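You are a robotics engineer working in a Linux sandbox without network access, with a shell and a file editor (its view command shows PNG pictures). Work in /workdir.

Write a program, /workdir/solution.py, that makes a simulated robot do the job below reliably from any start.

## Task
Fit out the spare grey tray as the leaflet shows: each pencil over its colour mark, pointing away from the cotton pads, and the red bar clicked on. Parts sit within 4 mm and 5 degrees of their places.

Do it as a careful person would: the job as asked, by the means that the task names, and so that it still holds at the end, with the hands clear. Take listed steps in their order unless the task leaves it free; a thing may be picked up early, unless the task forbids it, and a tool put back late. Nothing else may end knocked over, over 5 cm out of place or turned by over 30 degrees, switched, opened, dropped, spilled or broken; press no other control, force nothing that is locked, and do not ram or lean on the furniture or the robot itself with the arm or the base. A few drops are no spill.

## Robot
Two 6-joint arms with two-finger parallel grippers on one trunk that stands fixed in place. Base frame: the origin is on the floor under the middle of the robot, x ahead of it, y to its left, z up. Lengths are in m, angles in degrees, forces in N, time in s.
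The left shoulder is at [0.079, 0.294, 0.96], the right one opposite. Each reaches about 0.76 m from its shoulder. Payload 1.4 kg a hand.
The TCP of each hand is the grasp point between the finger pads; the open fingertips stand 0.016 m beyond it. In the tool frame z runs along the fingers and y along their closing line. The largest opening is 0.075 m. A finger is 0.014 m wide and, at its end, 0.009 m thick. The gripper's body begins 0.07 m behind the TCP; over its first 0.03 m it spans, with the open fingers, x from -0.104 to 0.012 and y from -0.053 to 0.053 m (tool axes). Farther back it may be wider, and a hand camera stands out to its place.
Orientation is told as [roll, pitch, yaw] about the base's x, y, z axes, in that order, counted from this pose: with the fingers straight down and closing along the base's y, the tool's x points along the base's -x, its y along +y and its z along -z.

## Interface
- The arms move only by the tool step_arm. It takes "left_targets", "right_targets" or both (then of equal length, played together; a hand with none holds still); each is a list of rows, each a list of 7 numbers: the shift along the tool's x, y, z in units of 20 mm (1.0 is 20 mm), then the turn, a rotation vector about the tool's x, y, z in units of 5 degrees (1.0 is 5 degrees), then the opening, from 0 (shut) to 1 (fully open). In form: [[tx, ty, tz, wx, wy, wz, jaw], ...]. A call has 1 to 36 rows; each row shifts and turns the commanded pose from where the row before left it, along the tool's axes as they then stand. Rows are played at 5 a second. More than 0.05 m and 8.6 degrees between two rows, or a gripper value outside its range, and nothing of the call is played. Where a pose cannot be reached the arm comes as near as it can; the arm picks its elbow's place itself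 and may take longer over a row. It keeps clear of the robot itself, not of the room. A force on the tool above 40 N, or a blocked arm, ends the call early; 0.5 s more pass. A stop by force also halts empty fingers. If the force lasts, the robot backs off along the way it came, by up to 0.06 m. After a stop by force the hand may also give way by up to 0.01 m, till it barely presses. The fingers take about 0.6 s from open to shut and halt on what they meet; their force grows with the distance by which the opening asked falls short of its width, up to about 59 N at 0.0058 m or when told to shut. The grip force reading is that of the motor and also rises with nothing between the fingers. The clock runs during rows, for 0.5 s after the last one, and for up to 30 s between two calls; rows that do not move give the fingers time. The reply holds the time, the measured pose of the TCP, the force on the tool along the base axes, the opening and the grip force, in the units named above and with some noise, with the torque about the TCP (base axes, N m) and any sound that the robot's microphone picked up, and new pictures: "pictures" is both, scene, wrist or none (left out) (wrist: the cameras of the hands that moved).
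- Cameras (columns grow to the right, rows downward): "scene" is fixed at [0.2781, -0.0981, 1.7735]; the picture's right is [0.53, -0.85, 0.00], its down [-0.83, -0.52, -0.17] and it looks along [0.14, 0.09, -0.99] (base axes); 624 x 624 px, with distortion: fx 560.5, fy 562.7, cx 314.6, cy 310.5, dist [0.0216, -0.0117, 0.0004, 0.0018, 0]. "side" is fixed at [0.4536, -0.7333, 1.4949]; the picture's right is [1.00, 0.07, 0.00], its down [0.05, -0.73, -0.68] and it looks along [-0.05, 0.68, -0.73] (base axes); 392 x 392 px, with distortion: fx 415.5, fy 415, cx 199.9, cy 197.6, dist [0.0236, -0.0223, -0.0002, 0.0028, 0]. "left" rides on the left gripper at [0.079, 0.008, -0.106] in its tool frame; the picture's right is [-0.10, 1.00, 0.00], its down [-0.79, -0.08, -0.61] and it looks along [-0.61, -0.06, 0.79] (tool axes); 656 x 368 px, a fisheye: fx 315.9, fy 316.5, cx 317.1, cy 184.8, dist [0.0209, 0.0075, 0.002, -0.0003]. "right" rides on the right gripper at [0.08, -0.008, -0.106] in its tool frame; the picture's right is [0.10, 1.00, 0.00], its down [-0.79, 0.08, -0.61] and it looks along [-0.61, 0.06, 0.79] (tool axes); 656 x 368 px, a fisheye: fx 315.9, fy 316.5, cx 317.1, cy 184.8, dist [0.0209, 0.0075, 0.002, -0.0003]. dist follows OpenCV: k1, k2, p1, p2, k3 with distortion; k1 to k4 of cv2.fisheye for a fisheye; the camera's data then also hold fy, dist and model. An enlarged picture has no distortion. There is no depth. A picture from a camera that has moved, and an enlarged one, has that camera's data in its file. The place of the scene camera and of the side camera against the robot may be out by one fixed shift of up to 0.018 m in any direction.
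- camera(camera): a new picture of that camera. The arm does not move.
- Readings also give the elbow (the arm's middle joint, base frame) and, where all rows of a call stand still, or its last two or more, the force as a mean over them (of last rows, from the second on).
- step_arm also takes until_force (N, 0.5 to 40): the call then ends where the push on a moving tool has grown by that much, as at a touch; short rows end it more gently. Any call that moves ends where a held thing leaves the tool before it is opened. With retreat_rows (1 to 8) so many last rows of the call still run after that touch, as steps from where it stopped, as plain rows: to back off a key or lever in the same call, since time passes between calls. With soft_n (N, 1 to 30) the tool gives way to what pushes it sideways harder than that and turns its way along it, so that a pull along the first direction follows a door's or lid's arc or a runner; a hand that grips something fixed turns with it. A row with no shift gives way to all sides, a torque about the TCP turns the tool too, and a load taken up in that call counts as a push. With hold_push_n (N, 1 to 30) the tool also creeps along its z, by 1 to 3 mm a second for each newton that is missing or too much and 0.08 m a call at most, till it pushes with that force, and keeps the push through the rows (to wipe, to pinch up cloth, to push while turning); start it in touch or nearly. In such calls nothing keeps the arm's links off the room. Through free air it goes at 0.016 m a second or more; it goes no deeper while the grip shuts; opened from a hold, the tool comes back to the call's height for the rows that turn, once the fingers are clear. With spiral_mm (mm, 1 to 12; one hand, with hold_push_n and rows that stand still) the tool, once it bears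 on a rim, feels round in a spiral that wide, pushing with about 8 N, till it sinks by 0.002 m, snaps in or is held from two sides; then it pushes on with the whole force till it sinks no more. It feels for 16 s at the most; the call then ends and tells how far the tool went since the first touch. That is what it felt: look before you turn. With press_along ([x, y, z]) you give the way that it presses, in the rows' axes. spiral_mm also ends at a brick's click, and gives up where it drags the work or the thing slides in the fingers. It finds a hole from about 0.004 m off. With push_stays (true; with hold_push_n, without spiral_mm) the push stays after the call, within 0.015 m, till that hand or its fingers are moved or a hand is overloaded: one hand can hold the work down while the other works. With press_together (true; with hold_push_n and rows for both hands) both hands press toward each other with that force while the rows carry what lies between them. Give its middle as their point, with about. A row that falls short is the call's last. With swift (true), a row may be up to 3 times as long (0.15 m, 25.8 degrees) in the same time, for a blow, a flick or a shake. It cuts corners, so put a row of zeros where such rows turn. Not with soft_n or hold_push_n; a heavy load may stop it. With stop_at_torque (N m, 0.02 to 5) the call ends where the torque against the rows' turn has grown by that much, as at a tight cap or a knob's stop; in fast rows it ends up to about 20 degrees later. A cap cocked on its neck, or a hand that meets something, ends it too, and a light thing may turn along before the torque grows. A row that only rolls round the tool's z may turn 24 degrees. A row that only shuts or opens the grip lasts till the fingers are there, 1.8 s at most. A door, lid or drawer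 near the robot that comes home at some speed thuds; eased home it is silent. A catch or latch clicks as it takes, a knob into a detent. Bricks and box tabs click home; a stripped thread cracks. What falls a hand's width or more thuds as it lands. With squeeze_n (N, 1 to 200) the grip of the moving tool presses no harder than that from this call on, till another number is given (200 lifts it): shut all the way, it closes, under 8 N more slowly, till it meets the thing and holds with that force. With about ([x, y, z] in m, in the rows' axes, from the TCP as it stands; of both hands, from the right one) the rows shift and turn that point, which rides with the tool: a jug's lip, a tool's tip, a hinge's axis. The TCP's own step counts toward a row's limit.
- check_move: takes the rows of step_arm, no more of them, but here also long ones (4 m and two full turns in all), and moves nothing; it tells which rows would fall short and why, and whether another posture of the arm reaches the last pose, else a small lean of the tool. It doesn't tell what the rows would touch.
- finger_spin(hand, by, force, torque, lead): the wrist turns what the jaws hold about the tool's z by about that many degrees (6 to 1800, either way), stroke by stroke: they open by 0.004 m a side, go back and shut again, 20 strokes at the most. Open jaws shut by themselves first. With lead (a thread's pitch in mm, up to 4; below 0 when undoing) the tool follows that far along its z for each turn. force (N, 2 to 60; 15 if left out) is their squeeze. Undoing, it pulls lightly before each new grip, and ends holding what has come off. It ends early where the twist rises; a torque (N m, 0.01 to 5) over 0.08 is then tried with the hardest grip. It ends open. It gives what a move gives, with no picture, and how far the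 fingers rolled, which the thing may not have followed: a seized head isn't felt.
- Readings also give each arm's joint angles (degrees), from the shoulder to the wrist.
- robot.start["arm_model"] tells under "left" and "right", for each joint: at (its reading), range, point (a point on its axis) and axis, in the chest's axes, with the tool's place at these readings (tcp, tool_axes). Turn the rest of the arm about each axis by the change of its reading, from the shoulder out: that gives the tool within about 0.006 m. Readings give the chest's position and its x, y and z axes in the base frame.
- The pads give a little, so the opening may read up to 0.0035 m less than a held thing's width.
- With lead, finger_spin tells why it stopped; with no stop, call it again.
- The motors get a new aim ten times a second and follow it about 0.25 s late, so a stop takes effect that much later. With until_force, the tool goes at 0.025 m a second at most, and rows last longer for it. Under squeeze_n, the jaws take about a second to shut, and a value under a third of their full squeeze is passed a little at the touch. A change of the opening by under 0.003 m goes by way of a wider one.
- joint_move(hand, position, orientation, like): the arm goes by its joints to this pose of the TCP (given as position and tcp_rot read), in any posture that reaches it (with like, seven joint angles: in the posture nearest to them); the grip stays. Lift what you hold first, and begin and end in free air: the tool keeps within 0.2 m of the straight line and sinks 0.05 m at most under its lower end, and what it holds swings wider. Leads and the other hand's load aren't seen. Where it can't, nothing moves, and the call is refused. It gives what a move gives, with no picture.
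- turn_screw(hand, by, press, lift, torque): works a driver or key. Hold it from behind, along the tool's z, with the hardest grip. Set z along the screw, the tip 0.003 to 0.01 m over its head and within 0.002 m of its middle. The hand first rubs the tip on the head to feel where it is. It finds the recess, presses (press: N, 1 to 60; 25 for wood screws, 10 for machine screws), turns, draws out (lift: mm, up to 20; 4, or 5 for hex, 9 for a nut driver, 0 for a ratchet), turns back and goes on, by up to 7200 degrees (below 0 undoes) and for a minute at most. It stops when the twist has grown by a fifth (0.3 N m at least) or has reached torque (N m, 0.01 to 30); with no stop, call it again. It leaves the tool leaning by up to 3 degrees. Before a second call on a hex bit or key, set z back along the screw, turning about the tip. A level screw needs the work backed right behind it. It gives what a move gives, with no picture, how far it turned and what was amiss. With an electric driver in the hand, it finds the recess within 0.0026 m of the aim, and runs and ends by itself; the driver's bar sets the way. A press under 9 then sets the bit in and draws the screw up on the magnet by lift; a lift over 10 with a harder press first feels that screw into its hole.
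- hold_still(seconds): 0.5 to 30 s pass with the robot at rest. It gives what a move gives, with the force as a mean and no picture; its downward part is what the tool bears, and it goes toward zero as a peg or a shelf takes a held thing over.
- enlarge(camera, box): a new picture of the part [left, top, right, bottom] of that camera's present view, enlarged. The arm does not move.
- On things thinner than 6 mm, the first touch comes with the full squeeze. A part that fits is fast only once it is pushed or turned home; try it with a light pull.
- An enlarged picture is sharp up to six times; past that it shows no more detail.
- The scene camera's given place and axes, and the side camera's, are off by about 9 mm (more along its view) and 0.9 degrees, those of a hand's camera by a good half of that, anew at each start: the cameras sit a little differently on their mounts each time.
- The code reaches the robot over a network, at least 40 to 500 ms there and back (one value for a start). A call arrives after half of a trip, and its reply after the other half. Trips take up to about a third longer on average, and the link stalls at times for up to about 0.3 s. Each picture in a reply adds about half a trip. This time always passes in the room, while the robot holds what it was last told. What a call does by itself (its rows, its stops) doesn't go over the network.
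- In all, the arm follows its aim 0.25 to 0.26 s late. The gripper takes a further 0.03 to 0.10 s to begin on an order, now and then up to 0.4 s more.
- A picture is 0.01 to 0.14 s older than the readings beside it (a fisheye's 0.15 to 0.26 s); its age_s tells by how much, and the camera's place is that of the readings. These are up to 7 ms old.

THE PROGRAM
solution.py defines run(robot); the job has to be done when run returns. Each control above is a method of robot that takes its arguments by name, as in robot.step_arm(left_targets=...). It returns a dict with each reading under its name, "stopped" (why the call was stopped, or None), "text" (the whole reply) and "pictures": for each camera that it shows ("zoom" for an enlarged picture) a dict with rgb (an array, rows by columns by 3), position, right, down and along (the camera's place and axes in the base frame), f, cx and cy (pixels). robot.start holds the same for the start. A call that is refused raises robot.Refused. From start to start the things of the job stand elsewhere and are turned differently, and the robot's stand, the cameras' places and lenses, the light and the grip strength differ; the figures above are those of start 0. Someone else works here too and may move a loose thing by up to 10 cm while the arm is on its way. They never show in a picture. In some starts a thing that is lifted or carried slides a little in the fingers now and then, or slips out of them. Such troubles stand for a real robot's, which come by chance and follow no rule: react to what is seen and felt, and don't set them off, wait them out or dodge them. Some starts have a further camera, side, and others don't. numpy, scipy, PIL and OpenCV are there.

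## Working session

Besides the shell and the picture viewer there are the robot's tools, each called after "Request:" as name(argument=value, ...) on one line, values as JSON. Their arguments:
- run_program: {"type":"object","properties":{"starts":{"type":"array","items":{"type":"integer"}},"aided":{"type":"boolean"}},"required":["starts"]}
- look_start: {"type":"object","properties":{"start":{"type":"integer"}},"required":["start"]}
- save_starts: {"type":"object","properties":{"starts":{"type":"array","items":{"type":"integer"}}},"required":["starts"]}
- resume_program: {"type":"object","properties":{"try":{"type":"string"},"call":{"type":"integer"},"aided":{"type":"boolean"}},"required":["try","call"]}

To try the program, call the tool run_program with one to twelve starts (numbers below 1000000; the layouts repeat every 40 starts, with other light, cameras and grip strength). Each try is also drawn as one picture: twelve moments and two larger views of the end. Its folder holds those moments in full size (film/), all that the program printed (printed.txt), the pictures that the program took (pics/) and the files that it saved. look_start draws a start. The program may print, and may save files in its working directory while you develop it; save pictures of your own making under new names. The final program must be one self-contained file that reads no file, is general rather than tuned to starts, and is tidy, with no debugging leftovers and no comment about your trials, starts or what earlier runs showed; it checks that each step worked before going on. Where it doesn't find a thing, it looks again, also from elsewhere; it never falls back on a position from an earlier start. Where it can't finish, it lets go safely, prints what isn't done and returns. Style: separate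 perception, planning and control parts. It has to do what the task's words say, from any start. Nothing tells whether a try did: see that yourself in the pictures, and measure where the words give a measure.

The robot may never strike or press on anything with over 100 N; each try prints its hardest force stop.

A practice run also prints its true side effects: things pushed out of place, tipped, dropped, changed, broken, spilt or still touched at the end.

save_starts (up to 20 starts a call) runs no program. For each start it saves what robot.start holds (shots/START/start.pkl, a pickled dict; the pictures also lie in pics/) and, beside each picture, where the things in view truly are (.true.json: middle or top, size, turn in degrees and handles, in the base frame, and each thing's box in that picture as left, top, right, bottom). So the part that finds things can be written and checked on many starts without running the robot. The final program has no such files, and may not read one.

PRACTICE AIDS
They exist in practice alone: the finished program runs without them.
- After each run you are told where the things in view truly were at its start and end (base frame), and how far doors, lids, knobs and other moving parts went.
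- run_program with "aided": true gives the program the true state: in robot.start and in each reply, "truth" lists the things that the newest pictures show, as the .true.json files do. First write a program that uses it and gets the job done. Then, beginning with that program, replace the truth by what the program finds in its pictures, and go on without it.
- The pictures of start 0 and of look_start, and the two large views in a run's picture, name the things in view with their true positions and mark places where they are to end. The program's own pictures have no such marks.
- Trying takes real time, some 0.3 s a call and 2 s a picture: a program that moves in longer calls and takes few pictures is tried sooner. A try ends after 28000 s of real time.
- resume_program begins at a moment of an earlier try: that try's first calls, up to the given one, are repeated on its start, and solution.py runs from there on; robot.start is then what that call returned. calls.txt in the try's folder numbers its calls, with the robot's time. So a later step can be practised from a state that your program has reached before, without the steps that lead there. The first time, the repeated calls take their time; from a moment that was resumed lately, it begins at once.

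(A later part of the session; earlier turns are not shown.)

```bash
cd /workdir; sed -n '/===== divider/,/===== first/p' runs/032_start12/out.txt | cut -c1-150 | head -70; echo; sed -n '/===== divider/,/===== first/p' runs/032_start27/out.txt | cut -c1-150 | head -24; cat src/21_parts.py
```

```text
[35 93] ===== divider r171
[35 93]   plan 0.8 l tip(-13.5 0.0 -2.3) z(1.7 0.0 -9.8) w3.0 open 19 swing (0.0 -0.0 -0.0)
[40 112]  look l 0.86 563  (0.4 -1.2 -1.3) open 74.7
[40 112]   track divider sh 0.96 n 48 g 0.61 d (-0.2 0.4 -0.0 -0.1 -0.0 -0.2)   TRUE-est (0.3 -0.2 0.1) tilt 0 h26
[40 112]   plan 0.8 l tip(-13.5 0.0 -2.3) z(1.7 0.0 -9.8) w3.0 open 19 swing (-0.0 0.0 0.0)
[41 115]    jaw 19.0 -> 19.3 0.1 (-0.5 -0.2 -0.4)
[43 118]    creep (-1.6 0.4 -1.1 0.2 0.5 0.2) F (0.5 -1.1 0.7)
[44 119]    creep (-2.2 0.8 -2.5 0.2 0.4 0.0) F (5.7 -2.6 -1.3)
[45 120]    creep (-2.0 0.7 -1.9 0.2 0.3 0.0) F (2.4 -1.0 -0.8)
[46 120]    creep (-2.3 0.8 -2.0 0.2 0.4 0.0) F (-1.1 0.9 0.0)
[47 122]    jaw 0.0 -> 11.7 25.0 (0.4 -0.3 -0.2)
[47 122] PRINT divider: the fingers have not shut on it
[47 122]   free_hands
[48 123]    jaw 16.7 -> 16.8 0.1 (-0.0 0.0 0.0)
[49 125]    creep (-1.1 0.5 -1.8 0.1 0.3 0.0) F (0.1 -0.3 -1.7)
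[51 128] ===== divider r209
[51 128]   SEARCH divider
[60 136] survey scene (336.5 -54.2 759.6 -0.2 0.8 -0.7)
[60 136]   located divider (174.8 119.7 13.0 -0.1 0.0 0.0) True
[63 148]  look l 0.97 435  (-0.0 1.4 -0.9) open 75.0
[65 154]  look l 0.82 491  (-0.6 -0.8 0.8) open 75.0
[65 154]   track divider sh 0.81 n 52 g 0.29 d (0.1 0.2 0.0 0.0 -0.0 0.0)   TRUE-est (0.1 0.1 0.0) tilt 0 h26
[65 154]   STUDY divider True (175.2 120.1 12.7 0.0 -0.2 -0.0) TRUE-est (-0.2 -0.1 0.3) tilt 0 h26
[65 154]   plan 1.2 l tip(-29.0 0.0 -2.3) z(1.7 0.0 -9.8) w3.0 open 19 swing (0.0 -0.0 0.0)
[67 159]  look l 0.87 548  (0.4 -1.0 0.8) open 75.0
[67 159]   track divider sh 0.89 n 40 g 0.59 d (-0.1 0.1 -0.0 -0.0 -0.0 -0.0)   TRUE-est (-0.1 -0.2 0.4) tilt 0 h26
[67 159]   plan 1.3 l tip(-29.0 0.0 -2.3) z(1.7 0.0 -9.8) w3.0 open 19 swing (0.0 -0.0 -0.0)
[68 165]    jaw 19.0 -> 19.0 0.2 (0.1 -0.1 0.6)
[70 168]    creep (-0.5 0.1 -0.0 0.1 0.1 0.1) F (0.7 -0.3 -0.7)
[71 170]    jaw 0.0 -> 11.7 24.4 (-0.2 0.0 -0.3)
[71 170] PRINT divider: the fingers have not shut on it
[71 170]   free_hands
[72 171]    jaw 16.7 -> 16.6 0.0 (0.0 0.0 -0.0)
[73 172]    creep (0.3 -0.2 -0.4 -0.1 -0.2 0.1) F (0.6 0.4 -1.3)
[75 176] ===== divider r277
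[75 176]   SEARCH divider
[84 183] survey scene (336.5 -54.2 759.6 -0.2 0.8 -0.7)
[84 183]   located divider (174.8 119.7 13.0 -0.2 0.0 0.0) True
[87 196]  look l 0.96 431  (-0.9 0.9 -0.6) open 74.9
[89 201]  look l 0.84 498  (0.3 -1.2 1.8) open 74.9
[89 201]   track divider sh 0.83 n 52 g 0.32 d (-0.1 0.3 -0.0 0.0 -0.0 -0.1)   TRUE-est (0.2 0.0 0.0) tilt 0 h26
[89 201]   STUDY divider True (175.1 120.1 12.7 0.1 -0.1 -0.1) TRUE-est (-0.1 -0.1 0.3) tilt 0 h26
[89 201]   plan 1.7 l tip(-11.5 0.0 -1.6) z(3.4 0.0 -9.4) w3.0 open 19 swing (0.0 0.0 0.0)
[91 207]  look l 0.87 496  (-1.3 -0.6 -0.3) open 74.9
[91 207]   track divider sh 0.81 n 35 g 0.42 d (-0.2 0.1 -0.0 0.0 -0.0 0.0)   TRUE-est (0.1 -0.2 0.3) tilt 0 h26
[91 207]   plan 1.7 l tip(-11.5 0.0 -1.6) z(3.4 0.0 -9.4) w3.0 open 19 swing (0.0 -0.0 -0.0)
[92 213]    jaw 19.0 -> 18.4 0.1 (0.0 0.0 -0.0)
[94 216]    creep (-1.7 0.8 -1.1 0.2 0.3 0.1) F (-0.1 0.2 1.7)
[95 216]    creep (0.9 -0.4 -0.5 -0.1 -0.3 -0.1) F (-0.3 0.3 -0.1)
[96 218]    jaw 0.0 -> 11.8 24.9 (0.4 0.3 0.1)
[96 218] PRINT divider: the fingers have not shut on it
[96 218]   free_hands
[97 219]    jaw 16.8 -> 16.6 0.1 (-0.1 0.0 -0.0)
[98 220]    creep (-0.4 0.3 -0.6 0.0 0.0 0.0) F (-0.2 -0.8 -1.0)
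[100 224] ===== divider r351
[100 224]   SEARCH divider
[109 232] survey scene (336.5 -54.2 759.6 -0.2 0.8 -0.7)
[109 232]   located divider (174.8 119.7 13.0 -0.2 0.1 0.0) True
[112 244]  look l 0.97 449  (0.5 1.0 0.5) open 74.9
[114 250]  look l 0.84 504  (0.2 -0.3 -0.4) open 74.9
[114 250]   track divider sh 0.84 n 54 g 0.32 d (-0.1 0.2 -0.0 0.0 -0.0 -0.0)   TRUE-est (0.3 0.1 0.0) tilt 0 h26
[114 250]   STUDY divider True (175.1 120.0 12.7 -0.1 -0.1 -0.1) TRUE-est (-0.1 -0.0 0.3) tilt 0 h26
[114 250]   plan 1.7 l tip(4.0 0.0 -1.6) z(3.4 0.0 -9.4) w3.0 open 19 swing (0.0 0.0 -0.0)
[116 256]  look l 0.84 452  (0.0 -0.3 -0.5) open 74.9
[116 256]   track divider sh 0.66 n 29 g 0.57 d (-0.4 0.1 -0.0 -0.0 -0.0 -0.0)   TRUE-est (0.3 -0.2 0.3) tilt 0 h26
[116 256]   plan 1.7 l tip(4.0 0.0 -1.6) z(3.4 0.0 -9.4) w3.0 open 19 swing (0.0 0.0 0.0)
[117 262]    jaw 19.0 -> 18.6 0.1 (0.1 -0.0 -0.4)
[119 265]    creep (-1.5 0.8 0.1 0.1 0.1 0.0) F (-0.9 0.0 0.2)
[120 266]    creep (-0.4 0.5 -0.1 0.1 0.1 0.0) F (2.5 -1.1 0.0)
[121 267]    jaw 0.0 -> 11.5 25.4 (-0.1 -0.4 -0.1)

[35 112] ===== divider r218
[35 112]   plan 1.3 l tip(-11.5 0.0 -1.6) z(3.4 0.0 -9.4) w3.0 open 19 swing (0.0 -0.0 -0.0)
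[40 132]  look l 0.85 495  (-2.8 1.9 -2.0) open 75.0
[40 132]   track divider sh 0.80 n 59 g 0.24 d (-0.1 0.2 -0.0 0.0 -0.0 0.1)   TRUE-est (0.4 -0.0 0.0) tilt 0 h26
[40 132]   plan 1.3 l tip(-11.5 0.0 -1.6) z(3.4 0.0 -9.4) w3.0 open 19 swing (0.0 -0.0 -0.0)
[41 136]    jaw 19.0 -> 19.3 0.1 (0.0 -0.0 0.1)
[43 139]    creep (1.5 0.9 1.3 -0.1 -0.3 0.0) F (0.1 0.0 1.5)
[44 141]    jaw 0.0 -> 11.8 23.8 (0.7 -0.4 -0.3)
[44 141] PRINT divider: the fingers have not shut on it
[44 141]   free_hands
[45 142]    jaw 16.8 -> 16.6 0.1 (0.0 -0.0 0.0)
[46 144]    creep (0.4 -0.3 1.2 -0.1 -0.4 -0.0) F (1.2 -0.2 -0.6)
[48 148] ===== divider r255
[48 148]   SEARCH divider
[57 156] survey scene (398.1 33.5 756.3 -1.2 0.1 0.1)
[57 156]   located divider (174.7 119.8 13.0 -0.0 0.1 0.1) True
[60 171]  look l 0.94 343  (0.2 1.4 1.1) open 74.6
[62 177]  look l 0.86 492  (-0.8 -1.6 -0.1) open 74.6
[62 177]   track divider sh 0.94 n 63 g 0.29 d (0.2 0.3 0.0 0.0 -0.0 -0.0)   TRUE-est (0.1 -0.1 0.0) tilt 0 h26
[62 177]   STUDY divider True (175.0 120.2 12.8 0.1 -0.1 -0.0) TRUE-est (0.0 -0.2 0.2) tilt 0 h26
[62 177]   plan 1.4 l tip(-29.0 0.0 -2.3) z(1.7 0.0 -9.8) w3.0 open 20 swing (-7.0 -0.0 -0.0)
[64 184]  look l 0.85 493  (1.2 -0.1 -1.2) open 74.6
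[64 184]   track divider sh 0.81 n 62 g 0.09 d (-0.4 0.2 -0.0 -0.0 -0.0 0.1)   TRUE-est (0.4 -0.4 0.2) tilt 0 h26
[64 184]   plan 1.3 l tip(-29.0 0.0 -2.3) z(1.7 0.0 -9.8) w3.0 open 20 swing (-7.0 -0.0 -0.0)
class Part:
    """A thing to fit: its shape, its place in the tray, and where it is believed to be.

    `rolls` are the turns about its long axis in which it can lie, `twins` the turns that leave it
    looking the same, and `bite` how far below its top the fingertips take it. It is `seated` while
    notches or slots hold it true. It has no `pose` while it is held or lost. `tried` lists its picks.
    It is `fitted` once it has been seen in its place, or else `left` as near to it as it can be brought.
    """

    TOLERANCE = np.array([3.3, 4.5])

    def __init__(self, name, kind, material, solids, goal, rolls, twins, bite):
        self.name, self.kind, self.material, self.solids = name, kind, material, solids
        self.goal, self.rolls, self.twins, self.bite = goal, rolls, twins, bite
        self.points = wire(solids, 4.0)
        self.half = np.abs(self.points).max(0)
        self.pose, self.tried = None, []
        self.seated = self.fitted = self.left = False

    def lies(self):
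        """The ways in which it can lie along a given line."""
        ends = (0, 180) if self.kind == "pencil" else (0,)
        return [turn(Z_AXIS, end) @ turn(X_AXIS, roll) for end in ends for roll in self.rolls]

    def upright(self, t):
        """The same pose, named so that the part's z points as far up as it can."""
        if self.kind == "pencil":
            return t @ turn(X_AXIS, math.degrees(math.atan2(-t[2, 1], t[2, 2])))
        return max((t @ twin for twin in self.twins), key=lambda p: round(p[2, 2], 3))

    def sits(self, t, leniency=1.0):
        """Tells whether a pose is near enough to the part's place, below which it cannot truly be."""
        if t is None:
            return False
        t = shift(z=max(self.goal[2, 3] - t[2, 3], 0)) @ self.upright(t)
        return any(np.all(gap(self.goal, t @ twin) < leniency * self.TOLERANCE) for twin in self.twins)

    def homed(self, t):
        """The guess, if it is worth one, that a wall seen at about a pose has dropped into its slots."""
        offset = inverse(self.goal) @ t
        near = np.hypot(*offset[:2, 3]) < 25 and abs(offset[0, 0]) > 0.95
        return [(self.goal, lying_spread(self.goal, 1.5, 0.6, 1.0, 1.0))] if near and self.kind == "wall" else []

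    def seen_at(self, t):
        """Takes note of the pose that the part shows in at its place, or that it does not (None)."""
        self.fitted = self.sits(t)
        self.seated = self.fitted and self.kind != "block"
        self.pose = self.pose if t is None else self.upright(t)
        if self.seated:
            self.pose = self.goal @ shift(carry(inverse(self.goal), t[:3, 3])[0] * (self.kind == "pencil"))


def parts_in_order():
    """The parts in the order of the leaflet's steps."""
    reversible = [np.eye(4), turn(Z_AXIS, 180)]
    even = reversible + [turn(X_AXIS, 180), turn(Y_AXIS, 180)]
    any_roll = (0, 90, -90, 180)
    parts = [Part("divider", "wall", "divider", block((132.6, 3, 26), "divider"),
                  shift(0, DIVIDER_Y, FLOOR_Z + 13), (0, 90), even, 16.0)]
    parts += [Part(name + " pencil rest", "wall", "rest", rest_solids(), shift(0, y, FLOOR_Z + 8.8),
                   any_roll, reversible, 14.5) for name, y in zip(("first", "second"), REST_Y)]
    parts += [Part(colour + " pencil", "pencil", colour, pencil_solids(colour),
                   shift(mark_x(colour), PENCIL_Y, 19.7) @ turn(Z_AXIS, -90), (0,), [np.eye(4)], 7.3)
              for colour in reversed(COLOURS)]
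    parts.append(Part("cotton pads", "block", "pads", pads_solids(),
                      shift(27.5, 97, FLOOR_Z + 12.2) @ turn(Z_AXIS, 90), (0, 90), even, 14.0))
    parts += [Part(name, "block", name, block((55.6, 23.6, 14.8), name), shift(-35, y, FLOOR_Z + 7.2),
                   (0, 90), even, 6.5) for name, y in (("green eraser", 76.5), ("pink eraser", 120.5))]
    parts.append(Part("red bar", "bar", "bar", bar_solids(), shift(0, BAR_Y, 33.1), any_roll, reversible, 8.0))
    return parts


class World:
    """The board with all that is known to lie on it or beside it."""

    def __init__(self):
        self.board, self.tray, self.parts = board_solids(), tray_solids(), parts_in_order()

    def shapes(self, wanted):
        """The solids of the wanted ones among the parts that lie at a known place."""
        return [s for p in self.parts if p.pose is not None and wanted(p) for s in placed(p.solids, p.pose)]

    def solids(self, without=None):
        return self.board + self.tray + self.shapes(lambda part: part is not without)

    def obstacles(self, without=None):
        """What a hand has to keep clear of. The fingertips may just touch the ground."""
        return [s.at(shift(z=-2.5)) if s.material in GROUNDS else s for s in self.solids(without) + surroundings()]

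    def resting(self, part, level):
        """The pose in which a part, let down from a level pose, comes to lie on what is under it."""
        along, across = level[:3, 0], np.cross(Z_AXIS, level[:3, 0])
        width = np.abs(across @ level[:3, :3]) @ part.half
        u, v = (a.ravel() for a in np.meshgrid(np.linspace(-1, 1, 61) * (part.half[0] - 0.7),
                                               np.array([-1, 0, 1]) * max(width - 1.2, 0.3)))
        offsets = u[:, None] * along + v[:, None] * across
        over = turn(along, 180)
        belly = height_at(placed(part.solids, over @ pose(level[:3, :3])), carry(over, offsets))
        solids, points = self.solids(part), level[:3, 3] + offsets
        leeway = (-0.7, 0.7) if part.kind == "pencil" else (-2, -1, 0, 1, 2)
        ground = np.min([height_at(solids, points + side * across) for side in leeway], 0)
        needed = (np.maximum(ground, TABLE_Z) + belly).clip(-100)
        answer = linprog([1, 1, 1, 0.3 * width, 0.3 * width], -np.column_stack([np.ones_like(u), u, -u, v, -v]),
                         -needed, bounds=[(None, None)] + [(0, 0.5)] * 4).x
        pitch, roll = np.arctan([answer[1] - answer[2], answer[3] - answer[4]])
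        rotation = rotation_of(along * roll * (width > 10) - across * pitch)
        return pose(rotation @ level[:3, :3], [*level[:2, 3], answer[0]])

    def lying(self, part, level):
        """Where a part lies near a level pose, and how unsure that is (in the part's frame)."""
        guess = self.resting(part, level)
        covariance = lying_spread(guess, 4, 0.9, 1.3, 3)
        for x, y in ((5, 0), (-5, 0), (0, 4), (0, -4)):
            other = self.resting(part, shift(*(x * level[:3, 0] + y * np.cross(Z_AXIS, level[:3, 0]))) @ level)
            other[:2, 3] = guess[:2, 3]
            step = step_of(inverse(guess) @ other)
            covariance += np.outer(step, step) / 4
        return guess, covariance


def lying_spread(t, level, height, tilt, yaw):
    """The covariance, in its own frame, of a part that lies at pose `t`."""
    axes = np.kron(np.eye(2), t[:3, :3].T)
    return axes @ np.diag(np.array([level, level, height, tilt, tilt, yaw]) ** 2) @ axes.T


def height_at(solids, points):
    """The height of the topmost solid over each point; minus infinity where there is none."""
    eye = np.r_[points[:, :2].mean(0), 1e6]
    rays = unit(points * [1, 1, 0] - eye)
    return eye[2] + cast(solids, eye, rays)[1] * rays[:, 2]
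```

```bash
cd /workdir; cat src/20_model.py; grep -n "even, 1\|reversible, 1" src_v029/21_parts.py
```

```text
# ======================================================================
# Models: the board, the tray, the parts and the hand
#
# The board's frame has its origin on the board under the tray's middle, x across the tray
# (from the red mark to the pink one), y along it (from the marks to the pads) and z up.
# A part's frame has its origin in the part's middle, x along it and z up as it is to sit.
# ======================================================================

UNKNOWN = "unknown"
COLOURS = ("red", "orange", "yellow", "green", "turquoise", "blue", "purple", "pink")
TONES = {name: np.log(np.array(rgb) + 8.0) for name, rgb in {
    "wood": (165, 140, 95), "table": (163, 157, 136), "backdrop": (150, 140, 115),
    "floor": (101, 91, 74), "wall": (100, 93, 79), "rim": (127, 122, 109), "rail": (130, 100, 65),
    "red": (188, 54, 49), "orange": (230, 114, 38), "yellow": (235, 197, 40),
    "green": (78, 161, 59), "turquoise": (49, 163, 145), "blue": (54, 79, 157),
    "purple": (124, 66, 128), "pink": (240, 145, 160), "cedar": (228, 165, 110),
    "divider": (212, 202, 172), "rest": (54, 51, 44), "bar": (172, 60, 47),
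    "pads": (220, 210, 181), "pink eraser": (220, 129, 112), "green eraser": (120, 165, 111),
    "band": (205, 155, 80), "finger": (65, 61, 52)}.items()}
SIDE_SHADE, SHEEN = 0.5, math.log(240)
GROUNDS = ("wood", "table", "floor")
CREASED = ("rail", "wall", "divider", "pads", "pink eraser", "green eraser")

BOARD_HEIGHT = 748.0
BOARD_X, BOARD_Y, TABLE_Z = (-85, 255), (-305, 375), -8.0
WORK_X, WORK_Y = (-115, 340), (-410, 480)
FLOOR_Z, RIB_Z, RIM_Z = 4.1, 10.0, 30.0
TRAY_HALF = (67.0, 151.0)
PITCH = 15.5
DIVIDER_Y, REST_Y, BAR_Y, PENCIL_Y = 38.5, (-5.0, -105.0), -55.0, -58.0
RACK_X, RACK_Y, RACK_Z = -48.0 + 38.0 * np.arange(8), 275.0, 18.8
DIVIDER_STAND = (175.0, 120.0)
PENCIL_RADIUS, PAINT = 3.55, (-87.5, 69.0)
FINGERTIP, FULL_OPENING = 16.0, 75.0


def rod(axis, span, centre, radii, material, sides=12, sharp=True):
    angles = np.arange(sides) * 2 * np.pi / sides
    return Solid([np.insert(np.array(centre) + r * np.array([math.cos(a), math.sin(a)]), axis, s)
                  for a in angles for s, r in zip(span, radii)], material, sharp)


def notched(span, notches, depth, heights, width, material):
    """A rail along x with V notches in its top."""
    low, high = heights
    solids = [box(span, width, (low, high - depth), material)]
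    for a, b in zip([None] + list(notches), list(notches) + [None]):
        left = [(span[0], high - depth), (span[0], high)] if a is None else [(a, high - depth), (a + depth, high)]
        right = [(span[1], high - depth), (span[1], high)] if b is None else [(b, high - depth), (b - depth, high)]
        solids.append(prism(left + right, 1, width, material))
    return solids


def mark_x(colour):
    return (COLOURS.index(colour) - 3.5) * PITCH


def board_solids():
    solids = [box(BOARD_X, BOARD_Y, (TABLE_Z, 0), "wood"),
              box((-105, 345), (-400, 600), (-40, TABLE_Z), "table", False)]
    for s in (-1, 1):
        for t in (-1, 1):
            solids.append(box((s * 71, s * 77), (t * 135, t * 161), (0, 7), "rail"))
            solids.append(box((s * 51, s * 77), (t * 155, t * 161), (0, 7), "rail"))
        for y, half in ((-10, 3.4), (55, 3.4), (DIVIDER_STAND[1], 1.9)):
            solids.append(box((145, 205), (y + s * half, y + s * (half + 4)), (0, 5.5), "rail"))
    for y in (RACK_Y - 45, RACK_Y + 45):
        solids += notched((-65, 235), RACK_X, 7, (0, 20.8), (y - 4, y + 4), "rail")
    return solids


def tray_solids():
    wx, wy = TRAY_HALF
    solids = [box((-wx, wx), (-wy, wy), (0, FLOOR_Z), "floor", False)]
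    for colour in COLOURS:
        x = (mark_x(colour) - 4, mark_x(colour) + 4)
        solids.append(box(x, (-146, -122), (FLOOR_Z, FLOOR_Z + 0.1), colour))
        solids.append(box(x, (-wy, -wy + 0.3), (5, 27), colour))
    for s in (-1, 1):
        solids.append(box((s * wx, s * (wx + 2.1)), (-149, 149), (0, 28.5), "wall"))
        solids.append(box((-65, 65), (s * wy, s * (wy + 2)), (0, 28.5), "wall"))
        solids.append(rod(1, (-149, 149), (s * 68.65, 28.9), (1.3, 1.3), "rim"))
        solids.append(rod(0, (-65, 65), (s * 152.6, 28.9), (1.3, 1.3), "rim"))
        for t in (-1, 1):
            solids.append(box((s * 65, s * 70.3), (t * 149, t * 154.3), (0, 30.3), UNKNOWN, False))
            solids.append(box((s * 69, s * 73), (BAR_Y + t * 7.7, BAR_Y + t * 10.7), (16, 30), UNKNOWN, False))
        for y, half, top in ((DIVIDER_Y, 5, 28), (REST_Y[0], 6.4, 20), (REST_Y[1], 6.4, 20)):
            solids.append(box((s * 62, s * wx), (y - half, y + half), (0, top), UNKNOWN, False))
    ribs = [((x - 1.5, x + 1.5), (52, 142)) for x in (-2.5, 1.9, 53.1)]
    ribs += [((-60, -10), (y - 1.5, y + 1.5)) for y in (61, 91.7, 105.3, 135.7)]
    return solids + [box(x, y, (0, RIB_Z), "wall", False) for x, y in ribs]


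def surroundings():
    """What the hand must keep clear of besides: the table top and the leaning leaflet."""
    return [box((-400, 700), (-700, 900), (-60, TABLE_Z), "table", False),
            prism([(345, TABLE_Z), (520, 327), (600, 327), (600, TABLE_Z)], 1, (-450, 420), UNKNOWN, False)]


def chest_solids():
    """The plate that carries the arms, in the base frame."""
    return [box((-200, 160), (-430, 430), (845, 919), UNKNOWN, False)]


def block(size, material):
    return [box(*((-s / 2, s / 2) for s in size), material)]


def pads_solids():
    return block((95.2, 43.2, 24.4), "pads") + block((2.5, 44, 25), "band")


def pencil_solids(colour):
    r = PENCIL_RADIUS
    return [rod(0, PAINT, (0, 0), (r, r), colour, 16),
            rod(0, (PAINT[1], 81), (0, 0), (r, 1.6), "cedar", 8),
            rod(0, (81, 87.3), (0, 0), (1.6, 0.3), colour, 8)]


def rest_solids():
    return notched((-66.3, 66.3), [mark_x(c) for c in COLOURS], 6.9, (-8.8, 8.8), (-3, 3), "rest")


def bar_solids():
    solids = [box((-73.5, 73.5), (-7, 7), (-3.1, -0.6), "bar"),
              box((-24, 24), (-4, 4), (-0.6, 11.4), "bar"),
              box((-58.7, 58.7), (-5, 5), (-9.3, -3.1), "bar")]
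    return solids + [prism([(s * 73.5, -3.1), (s * 70.6, -3.1), (s * 70.6, -9.5), (s * 72.5, -11.4),
                            (s * 73.5, -11.4)], 1, (-7, 7), "bar") for s in (-1, 1)]


def finger_solids(opening, material="finger"):
    """The two fingers in the tool's frame."""
    sections = [(FINGERTIP, 6.5, -6.5, 0.1, 2.95, 2.95), (-11.1, 6.4, -28.5, 0.78, 7.9, 4.0),
                (-50.0, 7.0, -65.7, 4.2, 24.0, 10.0)]
    return [Solid([(x, side * (opening / 2 + y), z) for z, front, back, inner, outer, rear in pair
                   for x, y in ((front, inner), (back, inner), (front, outer), (back, rear))], material)
            for side in (-1, 1) for pair in (sections[:2], sections[1:])]


def hand_solids(opening):
    """The room that a hand takes up, in the tool's frame: its fingers, in steps from the tips, and all the rest."""
    fingers = [box((back, 7), (side * opening / 2, side * (opening / 2 + thickness)), z, UNKNOWN)
               for z, back, thickness in (((2.5, FINGERTIP), -7, 9), ((-14, 2.5), -30.5, 9.5),
                                          ((-35, -14), -51, 18), ((-70, -35), -88, 25)) for side in (-1, 1)]
    body = [box((-104, 12), (-53, 53), (-100, -70), UNKNOWN), box((-85, 0), (-40, 40), (-250, -100), UNKNOWN),
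            box((0, 70), (-14, 14), (-130, -104), UNKNOWN), box((64, 96), (-24, 24), (-126, -92), UNKNOWN)]
    return fingers, body


@functools.lru_cache(maxsize=None)
def hand_points(opening):
    """Points on the fingers and on the rest of a hand, for an opening in whole millimetres."""
    fingers, body = hand_solids(opening)
    return np.vstack([wire(fingers[:2], 3.5), wire(fingers[2:4], 5), wire(fingers[4:], 11)]), wire(body, 18)


def hand_mask(opening):
    """What of the hand may hide things from its camera, with a margin."""
    solids = [box((-104, 16), (-opening / 2 - 30, opening / 2 + 30), (-75, -49), UNKNOWN, False),
              box((-104, 16), (-56, 56), (-130, -62), UNKNOWN, False)]
    for finger in finger_solids(opening):
        grown = finger.corners[:, None] + 0.8 * np.array(list(itertools.product((-1, 1), repeat=3)))
        solids.append(Solid(grown.reshape(-1, 3), UNKNOWN, False))
    return solids
53:                  shift(0, DIVIDER_Y, FLOOR_Z + 13), (0, 90), even, 12.0)]
55:                   any_roll, reversible, 12.5) for name, y in zip(("first", "second"), REST_Y)]
60:                      shift(27.5, 97, FLOOR_Z + 12.2) @ turn(Z_AXIS, 90), (0, 90), even, 14.0))
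```

```bash
cd /workdir; sed -n '/===== divider/,/===== first/p' runs/032_start12/out.txt | cut -c1-150 | tail -42; for s in 8 14 20 21 23 24 25 26 27 28 29; do sed -n '/===== divider/,/===== first/p' runs/032_start$s/out.txt | grep -E "plan|jaw 0" | cut -c1-90 | sed -n 2,3p | tr '\n' ' '; echo; done
```

```text
[121 267] PRINT divider: the fingers have not shut on it
[121 267]   free_hands
[122 268]    jaw 16.5 -> 16.5 0.2 (0.0 0.0 0.0)
[123 270]    creep (-0.6 0.3 -0.1 0.1 0.3 0.0) F (0.4 -0.5 -0.4)
[125 273] ===== divider r444
[125 273]   SEARCH divider
[134 281] survey scene (336.5 -54.2 759.6 -0.2 0.8 -0.7)
[134 281]   located divider (174.8 119.8 13.0 -0.1 0.1 0.0) True
[137 293]  look l 0.97 441  (0.4 0.7 0.2) open 74.8
[139 299]  look l 0.84 509  (-0.3 -0.2 0.6) open 74.8
[139 299]   track divider sh 0.81 n 52 g 0.28 d (-0.0 0.2 -0.0 0.0 -0.0 0.0)   TRUE-est (0.2 0.0 0.0) tilt 0 h26
[139 299]   STUDY divider True (175.1 120.1 12.7 -0.1 -0.1 -0.0) TRUE-est (-0.1 -0.1 0.3) tilt 0 h26
[139 299]   plan 1.7 l tip(-46.5 0.0 -3.0) z(0.0 0.0 -10.0) w3.0 open 20 swing (-7.0 0.0 0.0)
[141 305]  look l 0.89 632  (0.8 0.3 -0.1) open 74.8
[141 305]   track divider sh 0.75 n 39 g 0.11 d (-0.2 0.1 -0.0 0.0 -0.0 -0.0)   TRUE-est (0.1 -0.1 0.3) tilt 0 h26
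[141 305]   plan 1.7 l tip(-46.5 0.0 -3.0) z(0.0 0.0 -10.0) w3.0 open 20 swing (-7.0 -0.0 -0.0)
[142 310]    jaw 20.0 -> 20.3 0.1 (-1.2 0.5 0.0)
[144 313]    creep (-0.7 1.5 -0.8 0.2 0.1 0.1) F (-0.2 -0.1 0.2)
[145 314]    creep (-0.5 0.5 -0.3 -0.1 0.1 0.1) F (-0.5 0.2 0.0)
[146 316]    jaw 0.0 -> 2.0 25.5 (0.1 0.2 -0.0)
[147 318]    creep (0.7 -0.3 0.3 0.0 0.0 0.0) F (3.8 -1.1 -1.3)
[150 323]  look l 0.88 898  (0.1 0.8 -0.5) open 2.0
[150 323]   in_hand divider sh 1.00 n 12 g 0.34 d (-0.2 0.0 0.0 0.0 -0.1 0.1) UNSURE  TRUE-est (-0.4 -0.1 1.1) tilt 0 h27
[152 326]  look l 0.87 881  (-1.2 0.9 -1.4) open 2.0
[152 326]   in_hand divider sh 1.00 n 11 g 0.36 d (-0.3 0.0 -0.0 -0.0 -0.0 0.0) UNSURE  TRUE-est (0.3 -0.3 0.9) tilt 7 h41
[153 327]    creep (-1.7 0.6 -1.5 0.1 0.2 -0.1) F (-0.6 0.5 -1.5)
[154 328]    creep (-1.3 0.2 -1.1 0.1 0.1 -0.1) F (-0.1 0.0 -0.7)
[155 330]    creep (-1.0 0.5 -1.2 0.1 0.2 -0.1) F (0.4 0.2 1.3)
[156 332]    creep (-0.3 0.2 -0.5 0.3 -0.1 0.1) F (-0.7 1.1 0.1)
[157 334]    creep (-0.8 0.3 0.5 0.1 0.0 0.0) F (-1.0 0.7 2.8)
[158 335]    jaw 10.0 -> 11.1 0.1 (-0.1 0.2 -0.1)
[159 337]    creep (0.6 -0.6 -0.3 -0.1 -0.1 0.1) F (-1.0 0.9 -0.3)
[163 344]  look l 0.78 289  (0.5 -0.6 -1.1) open 75.0
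[163 344]   in_place divider sh 1.00 n 60 g -0.17 d (-0.0 -3.4 -5.9 -0.0 -0.1 0.1)   TRUE-est (0.0 3.9 5.8) tilt 0 h26
[163 344]   SEEN divider False (-0.0 -3.4 -5.9 -0.0 -0.1 0.1) TRUE (0.0 0.5 -0.1) tilt 0 h26
[163 344] PRINT divider: it does not sit in its place
[163 344]   free_hands
[163 344] ===== divider r586
[165 348]  look l 0.77 280  (-0.3 -0.6 -0.5) open 75.0
[165 348]   in_place divider sh 1.00 n 60 g -0.16 d (-0.0 -3.4 -5.8 -0.0 -0.0 0.0)   TRUE-est (0.0 3.9 5.7) tilt 0 h26
[165 348]   SEEN divider False (-0.0 -3.4 -5.8 -0.0 -0.0 0.0) TRUE (0.0 0.5 -0.1) tilt 0 h26
[165 348] ===== first pencil rest r597
[40 119]   plan 3.7 l tip(13.5 0.0 -2.3) z(-1.7 0.0 -9.8) w3.0 open 19 swing (0.0 0.0 -0.0 [45 129]    jaw 0.0 -> 1.9 27.0 (0.1 -0.0 0.1) 
[46 150]   plan 7.8 l tip(29.0 0.0 -2.3) z(-1.7 0.0 -9.8) w3.0 open 20 swing (-7.0 -0.0 -0 [51 162]    jaw 0.0 -> 2.1 24.9 (-1.8 1.2 -0.9) 
[40 121]   plan 1.8 l tip(-13.5 0.0 -2.3) z(1.7 0.0 -9.8) w3.0 open 21 swing (-13.0 0.0 -0 [44 132]    jaw 0.0 -> 1.9 24.0 (0.2 0.9 0.9) 
[40 124]   plan 3.1 l tip(-17.5 0.0 -2.3) z(-1.7 0.0 -9.8) w3.0 open 21 swing (-13.0 0.0 0 [45 134]    jaw 0.0 -> 1.7 54.8 (0.3 0.8 0.3) 
[40 119]   plan 1.7 l tip(-27.0 0.0 -1.6) z(3.4 0.0 -9.4) w3.0 open 19 swing (0.0 0.0 0.0) [46 131]    jaw 0.0 -> 1.8 27.0 (-0.0 -0.0 0.9) 
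[40 113]   plan 2.0 l tip(-27.0 0.0 -1.6) z(3.4 0.0 -9.4) w3.0 open 19 swing (-0.0 0.0 -0. [45 122]    jaw 0.0 -> 2.0 28.3 (0.7 -0.4 0.2) 
[40 115]   plan 2.6 l tip(-42.5 0.0 -1.6) z(3.4 0.0 -9.4) w3.0 open 20 swing (-7.0 0.0 0.0 [44 124]    jaw 0.0 -> 2.0 25.1 (0.0 -0.5 0.1) 
[40 116]   plan 2.0 l tip(-27.0 0.0 -1.6) z(3.4 0.0 -9.4) w3.0 open 20 swing (-7.0 0.0 -0. [47 128]    jaw 0.0 -> 11.8 23.0 (0.5 0.9 -0.6) 
[40 132]   plan 1.3 l tip(-11.5 0.0 -1.6) z(3.4 0.0 -9.4) w3.0 open 19 swing (0.0 -0.0 -0. [44 141]    jaw 0.0 -> 11.8 23.8 (0.7 -0.4 -0.3) 
[40 119]   plan 1.0 l tip(-29.0 0.0 -2.3) z(1.7 0.0 -9.8) w3.0 open 19 swing (-0.0 0.0 -0. [47 131]    jaw 0.0 -> 1.9 26.2 (0.3 1.5 0.9) 
[40 124]   plan 1.9 l tip(-27.0 0.0 -1.6) z(3.4 0.0 -9.4) w3.0 open 19 swing (-0.0 -0.0 -0 [47 136]    jaw 0.0 -> 2.0 23.1 (-0.0 0.1 -0.0) 
```

```bash
cd /workdir; cat dev/ov.py; python dev/ov.py 2 0.8 032s12:63 032s12:65 032s12:163 032s12:150
```

```text
import sys,cv2,numpy as np
# ov.py cols scale run:n[:x0,y0,x1,y1] ...
n=int(sys.argv[1]); sc=float(sys.argv[2]); ims=[]
for a in sys.argv[3:]:
    p=a.split(':'); im=cv2.imread('/workdir/runs/%s/o%03d.jpg'%(p[0].replace('s','_start'),int(p[1])))
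    if len(p)>2: x0,y0,x1,y1=map(int,p[2].split(',')); im=im[y0:y1,x0:x1]
    im=cv2.resize(im,None,fx=sc,fy=sc,interpolation=cv2.INTER_AREA if sc<1 else cv2.INTER_CUBIC); cv2.putText(im,':'.join(p[:2]),(3,im.shape[0]-5),0,.5,(0,255,255),1); ims.append(im)
h=max(i.shape[0] for i in ims);w=max(i.shape[1] for i in ims)
ims=[np.pad(i,((0,h-i.shape[0]),(0,w-i.shape[1]),(0,0))) for i in ims]
while len(ims)%n: ims.append(np.zeros_like(ims[0]))
cv2.imwrite('/workdir/v/a.png',np.vstack([np.hstack(ims[i:i+n]) for i in range(0,len(ims),n)]))
```

View /workdir/v/a.png

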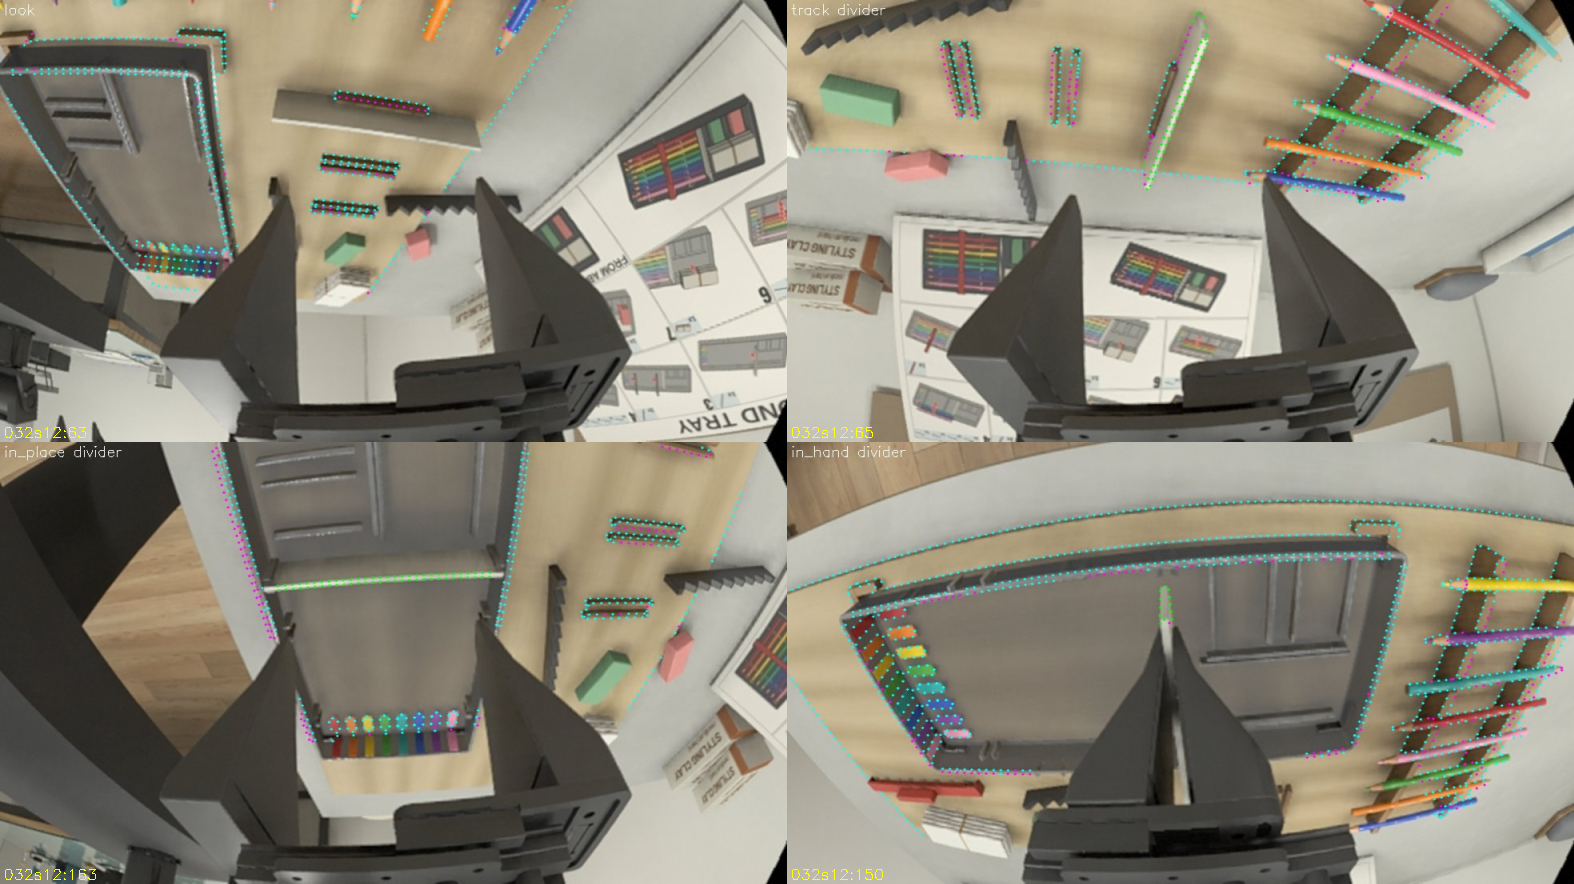

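```bash
cd /workdir; cat dev/replay.py | head -40; cat dev/lib.py | head -30; cat src/31_fit.py
```

```text
exec(open('/workdir/dev/rlib.py').read())
import types
TN={'red':'carmine','orange':'tangerine','yellow':'lemon','green':'leaf','turquoise':'turquoise','blue':'cobalt','purple':'plum','pink':'blush','divider':'divider','rest':'rest','pads':'cotton','green eraser':'green block','pink eraser':'pink block','bar':'clip bar'}
def f1(v): return '('+' '.join('%.1f'%x for x in v)+')'
def cases(run,tags,only=None):
    run=run.replace('s','_start'); R=load(run); S=pickle.load(open(f'/workdir/runs/{run}/sights.pkl','rb'))
    o=[np.array(t['centre'])*1000-[175,120,13] for t in R[0][2].get('truth',[]) if t['name']=='tray divider']
    tray={}; last=None
    for i,(n,k,x) in enumerate(R):
        for q in x.get('truth') or []:
            if q['name']=='spare grey tray': last=np.r_[np.array(q['centre'][:2])*1000,748]
        tray[i]=last
    for s in S:
        o=[tray[s['n']]]
        if s['tag'] not in tags or (only and s['n'] not in only): continue
        W=World()
        for p,(a,b,c) in zip(W.parts,s['parts']): p.pose,p.seated,p.fitted=a,b,c
        x=R[s['n']][2]; v=View(pic(x['pictures'][s['hand']])); v.pose=s['pose']; v.hand=placed(hand_mask(s['opening']),s['tool'])
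        L=Lookout.__new__(Lookout); L.world=W; part=W.parts[s['part']]
        T=[dict(t,at=np.array(t['centre'])*1000-o[0]) for t in x.get('truth',[]) if TN[part.material] in t['name']]
        arm=types.SimpleNamespace(part=part,pose=s['tool'],opening=s['opening'],grasp=Grasp(s['hand'],s.get('hold'),0,0,None))
        yield s,v,L,part,arm,T
def terr(T,P):
    if not T or P is None: return None,None
    t=min(T,key=lambda t:np.linalg.norm(t['at']-P[:3,3])); return t['at']-P[:3,3],t
import glob,pickle,json,os,sys
from PIL import Image
_src=''.join(open(f).read()+'\n\n' for f in sorted(glob.glob('/workdir/src/*.py')))
open('/tmp/_all.py','w').write(_src)
exec(compile(_src,'/tmp/_all.py','exec'))
np.set_printoptions(precision=2,suppress=True,linewidth=170)
def save(name,im): Image.fromarray(np.ascontiguousarray(im)).save('/workdir/v/'+name+'.png')
def start(s):
    d=pickle.load(open(f'/workdir/shots/{s}/start.pkl','rb'))
    t={}
    for f in glob.glob(f'/workdir/shots/{s}/pics/*.true.json'):
        for x in json.load(open(f))['things']: t[(x['name'],tuple(x['centre']))]=x
    return d,list(t.values())
def tray_xy(things):
    for x in things:
        if x['name']=='tray divider': return np.array(x['centre'][:2])*1000-[175,120]
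def tile(ims,n):
    h=max(i.shape[0] for i in ims);w=max(i.shape[1] for i in ims)
    ims=[np.pad(i,((0,h-i.shape[0]),(0,w-i.shape[1]),(0,0))) for i in ims]
    while len(ims)%n: ims.append(np.zeros_like(ims[0]))
    return np.vstack([np.hstack(ims[i:i+n]) for i in range(0,len(ims),n)])
def planeview(v,o,eu,ev,ur,vr,s,grid=10,gain=1.0):
    """rectify on plane o+u*eu+v*ev; u to the right, v upward"""
    us=np.arange(ur[0],ur[1],1/s); vs=np.arange(vr[1],vr[0],-1/s)
    P=np.array(o,float)+us[None,:,None]*np.array(eu)+vs[:,None,None]*np.array(ev)
    px=v.project(P).astype(np.float32)
    im=cv2.remap(v.rgb,px[...,0],px[...,1],cv2.INTER_CUBIC)
    im=np.clip(im*gain,0,255).astype(np.uint8)
    if grid:
        for u in np.arange(np.ceil(ur[0]/grid)*grid,ur[1],grid):
def tone_of(materials, normals):
    """The expected log colour of faces, up to the picture's own brightness and cast."""
    return np.array([TONES[m] for m in materials]) - SIDE_SHADE * (1 - normals[:, 2:].clip(0, 1))


def shade_split(tones):
    """Log colours as two hue values and a brightness that counts for less."""
    r, g, b = np.moveaxis(tones, -1, 0)
    return np.stack([(r - g) * 0.7, (r + g - 2 * b) * 0.41, (r + g + b) * 0.2], -1)


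class Outline:
    """Points on those edges of a body at which a view should show a change of colour or shade."""

    def __init__(self, view, solids, body_pose, scenery, spacing=6.0):
        body = placed(solids, body_pose)
        eye = view.pose[:3, 3]
        points, tangents, inward, owners = self._edge_points(view, body, eye, spacing)
        pixels = view.project(points)
        along = unit(view.project(points + 0.2 * tangents) - pixels)
        normals = along[:, ::-1] * [1, -1]
        normals *= -np.sign(((view.project(points + 0.2 * inward) - pixels) * normals).sum(1))[:, None]

        everything = body + list(scenery)
        names = np.array([s.material for s in everything] + [UNKNOWN])
        probes = pixels + np.array([-0.5, -1.6, 0.6, 2.0])[:, None, None] * normals
        index, ranges, faces = cast(everything, eye, view.rays(probes.reshape(-1, 2)))
        seen, ranges, faces = names[index].reshape(4, -1), ranges.reshape(4, -1), faces.reshape(4, -1, 3)
        own = np.linalg.norm(points - eye, axis=1)
        slack = 1.0 + 6 * own / view.focal[0]
        keep = ((seen[0] == names[owners]) & (seen[1] == seen[0]) & (seen[2] == seen[3])
                & (seen[0] != UNKNOWN) & (seen[2] != UNKNOWN)
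                & ((seen[2] != seen[0]) | np.isin(seen[0], CREASED))
                & (np.abs(ranges[0] - own) < 3 * slack) & (ranges[2] > own - slack))
        contrast = np.zeros((len(points), 3))
        if keep.any():
            contrast[keep] = shade_split(tone_of(seen[3][keep], faces[3][keep])
                                         - tone_of(seen[1][keep], faces[1][keep]))
        keep &= np.linalg.norm(contrast, axis=1) > 0.11
        self.view, self.normals, self.contrast = view, normals[keep], contrast[keep]
        self.tolerance = 1.0 + 0.25 * view.focal[0] / own[keep]
        self.points, self.materials = carry(inverse(body_pose), points[keep]), seen[0][keep]
        self.faint = (seen[2] == seen[0])[keep]

    @staticmethod
    def _edge_points(view, body, eye, spacing):
        """Evenly spaced points on outlines and creases, their tangents, and the way into a face."""
        rows = []
        for i, solid in enumerate(body):
            if len(solid.edges):
                facing = solid.planes[:, :3] @ eye + solid.planes[:, 3] > 0
                front = facing[solid.sides]
                light = solid.planes[solid.sides, 2].clip(0, 1)
                creases = front.all(1) & (np.ptp(light, axis=1) > 0.5)
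                useful = (front.sum(1) == 1) | creases
                lit = solid.sides[np.arange(len(front)), (front * (1 + light)).argmax(1)]
                rows.append((solid.edges[useful], solid.middles[lit[useful]], np.full(useful.sum(), i)))
        edges, middles, owners = map(np.concatenate, zip(*rows))
        shares = np.linspace(0, 1, 13)
        spans = edges[:, 1] - edges[:, 0]
        track = view.project(edges[:, :1] + shares[:, None] * spans[:, None])
        run = np.linalg.norm(np.diff(track, axis=1), axis=2).clip(1e-6, 400)
        run = np.cumsum(np.pad(run, ((0, 0), (1, 0))), axis=1)
        which, places = [np.zeros(0, int)], [np.zeros(0)]
        for k in np.flatnonzero((run[:, -1] > 3) & view.shows(track, -60).any(1)):
            count = max(1, int(run[k, -1] / spacing))
            places.append(np.interp((np.arange(count) + 0.5) / count * run[k, -1], run[k], shares))
            which.append(np.full(count, k))
        which, places = np.concatenate(which), np.concatenate(places)
        points = edges[which, 0] + places[:, None] * spans[which]
        inside = view.shows(view.project(points), 4)
        points, which = points[inside], which[inside]
        return points, unit(spans[which]), unit(middles[which] - points), owners[which]

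    def search(self, pixels, reach):
        """Offsets along the normals to the edges that look as expected, and which were found."""
        steps = np.arange(-math.ceil(reach) - 3, math.ceil(reach) + 3.1, 0.5)
        along = self.normals[:, ::-1] * [1, -1]
        line = pixels[:, None] + steps[None, :, None] * self.normals[:, None]
        tones = sum(self.view.sample(line + k * along[:, None]) for k in (-1.2, 0, 1.2)) / 3
        before = (tones[:, 1:-11] + tones[:, 2:-10] + tones[:, 3:-9]) / 3
        after = (tones[:, 11:-1] + tones[:, 10:-2] + tones[:, 9:-3]) / 3
        change = shade_split(after - before)
        size = np.linalg.norm(self.contrast, axis=1)[:, None]
        match = (change * self.contrast[:, None]).sum(2) / size
        stray = np.sqrt(np.maximum((change ** 2).sum(2) - match ** 2, 0))
        score = (np.minimum(match, size + 0.1 * match) - 0.25 * (match - 1.8 * size).clip(0, 2 * size)
                 - 0.5 * stray) / size
        rows = np.arange(len(pixels))
        best = (score * (1 - 0.3 * (steps[6:-6] / (reach + 1)) ** 2)).argmax(1)
        colours = np.exp(tones)
        direction = unit(np.exp(after[rows, best]) - np.exp(before[rows, best]))
        slope = ((colours[:, 2:] - colours[:, :-2]) * direction[:, None]).sum(2)
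        window = best[:, None] + 5 + np.arange(-3, 4)
        peak = window[rows, slope[rows[:, None], window].argmax(1)]
        window = peak[:, None] + np.arange(-2, 3)
        weight = np.maximum(slope[rows[:, None], window] - 0.4 * slope[rows, peak][:, None], 0) + 1e-9
        offsets = (weight * steps[window + 1]).sum(1) / weight.sum(1)
        found = (score[rows, best] > np.minimum(0.22, 0.08 / size[:, 0])) & (match[rows, best] > 0.05)
        found &= self.view.shows(pixels, 3)
        return offsets, found


class Fit:
    """A body's pose fitted to its edges in some views.

    `spread` (6 x k) holds the small motions, in the body's frame, that the guess may be out by.
    `share` is the part of the edge points that lie on an edge of the picture after the fit;
    a crease, which the light may hide, does not count against it.
    """

    def __init__(self, views, solids, guess, spread, scenery, reach):
        self.guess, self.spread, self.pose = guess, np.asarray(spread, float), guess
        self.state = np.zeros(self.spread.shape[1])
        self.information = np.eye(len(self.state))
        self.share, self.count, self.missed = 0.0, 0, 0
        drawn = None
        for limit in self._reaches(reach):
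            if drawn is None or self._moved(drawn) > 1.5:
                self.outlines = [Outline(v, solids, self.pose, scenery) for v in views]
                self.outlines = [o for o in self.outlines if len(o.points)]
                drawn = self.pose
            if not self.outlines:
                return
            self._improve(limit)

    @staticmethod
    def _reaches(reach):
        while reach > 3:
            yield reach
            reach *= 0.6
        yield from (3, 2.5)

    def _moved(self, drawn):
        return np.percentile(np.linalg.norm(self._pixels(self.pose) - self._pixels(drawn), axis=1), 90)

    def _pixels(self, t):
        return np.concatenate([o.view.project(carry(t, o.points)) for o in self.outlines])

    def _pose_at(self, state):
        return self.guess @ nudge(self.spread @ state)

    def _improve(self, reach):
        normals = np.concatenate([o.normals for o in self.outlines])
        pixels = self._pixels(self.pose)
        searches = [o.search(o.view.project(carry(self.pose, o.points)), reach) for o in self.outlines]
        offsets, found = map(np.concatenate, zip(*searches))
        slopes = np.stack([((self._pixels(self._pose_at(self.state + 0.01 * e)) - pixels)
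                            * normals).sum(1) / 0.01 for e in np.eye(len(self.state))], 1)
        _, group, sizes = np.unique(np.concatenate([o.materials for o in self.outlines]),
                                    return_inverse=True, return_counts=True)
        trust = found / (1 + sizes[group] / 70) / (EDGE_NOISE + 0.15 * reach) ** 2
        step = np.zeros_like(self.state)
        for scale in np.geomspace(max(reach * 0.7, 1.0), max(reach * 0.25, 0.6), 6):
            weights = trust / (1 + ((offsets - slopes @ step) / scale) ** 2) ** 2
            self.information = slopes.T @ (weights[:, None] * slopes) + np.eye(len(step))
            step = np.linalg.solve(self.information, slopes.T @ (weights * offsets) - self.state)
        self.state = self.state + step
        self.pose = self._pose_at(self.state)
        tolerance = np.concatenate([o.tolerance for o in self.outlines])
        self.matched = found & (np.abs(offsets - slopes @ step) < tolerance)
        self.count = self.matched.sum()
        self.missed = (~self.matched & ~np.concatenate([o.faint for o in self.outlines])).sum()
        self.share = self.count / max(self.count + self.missed, 1)
```

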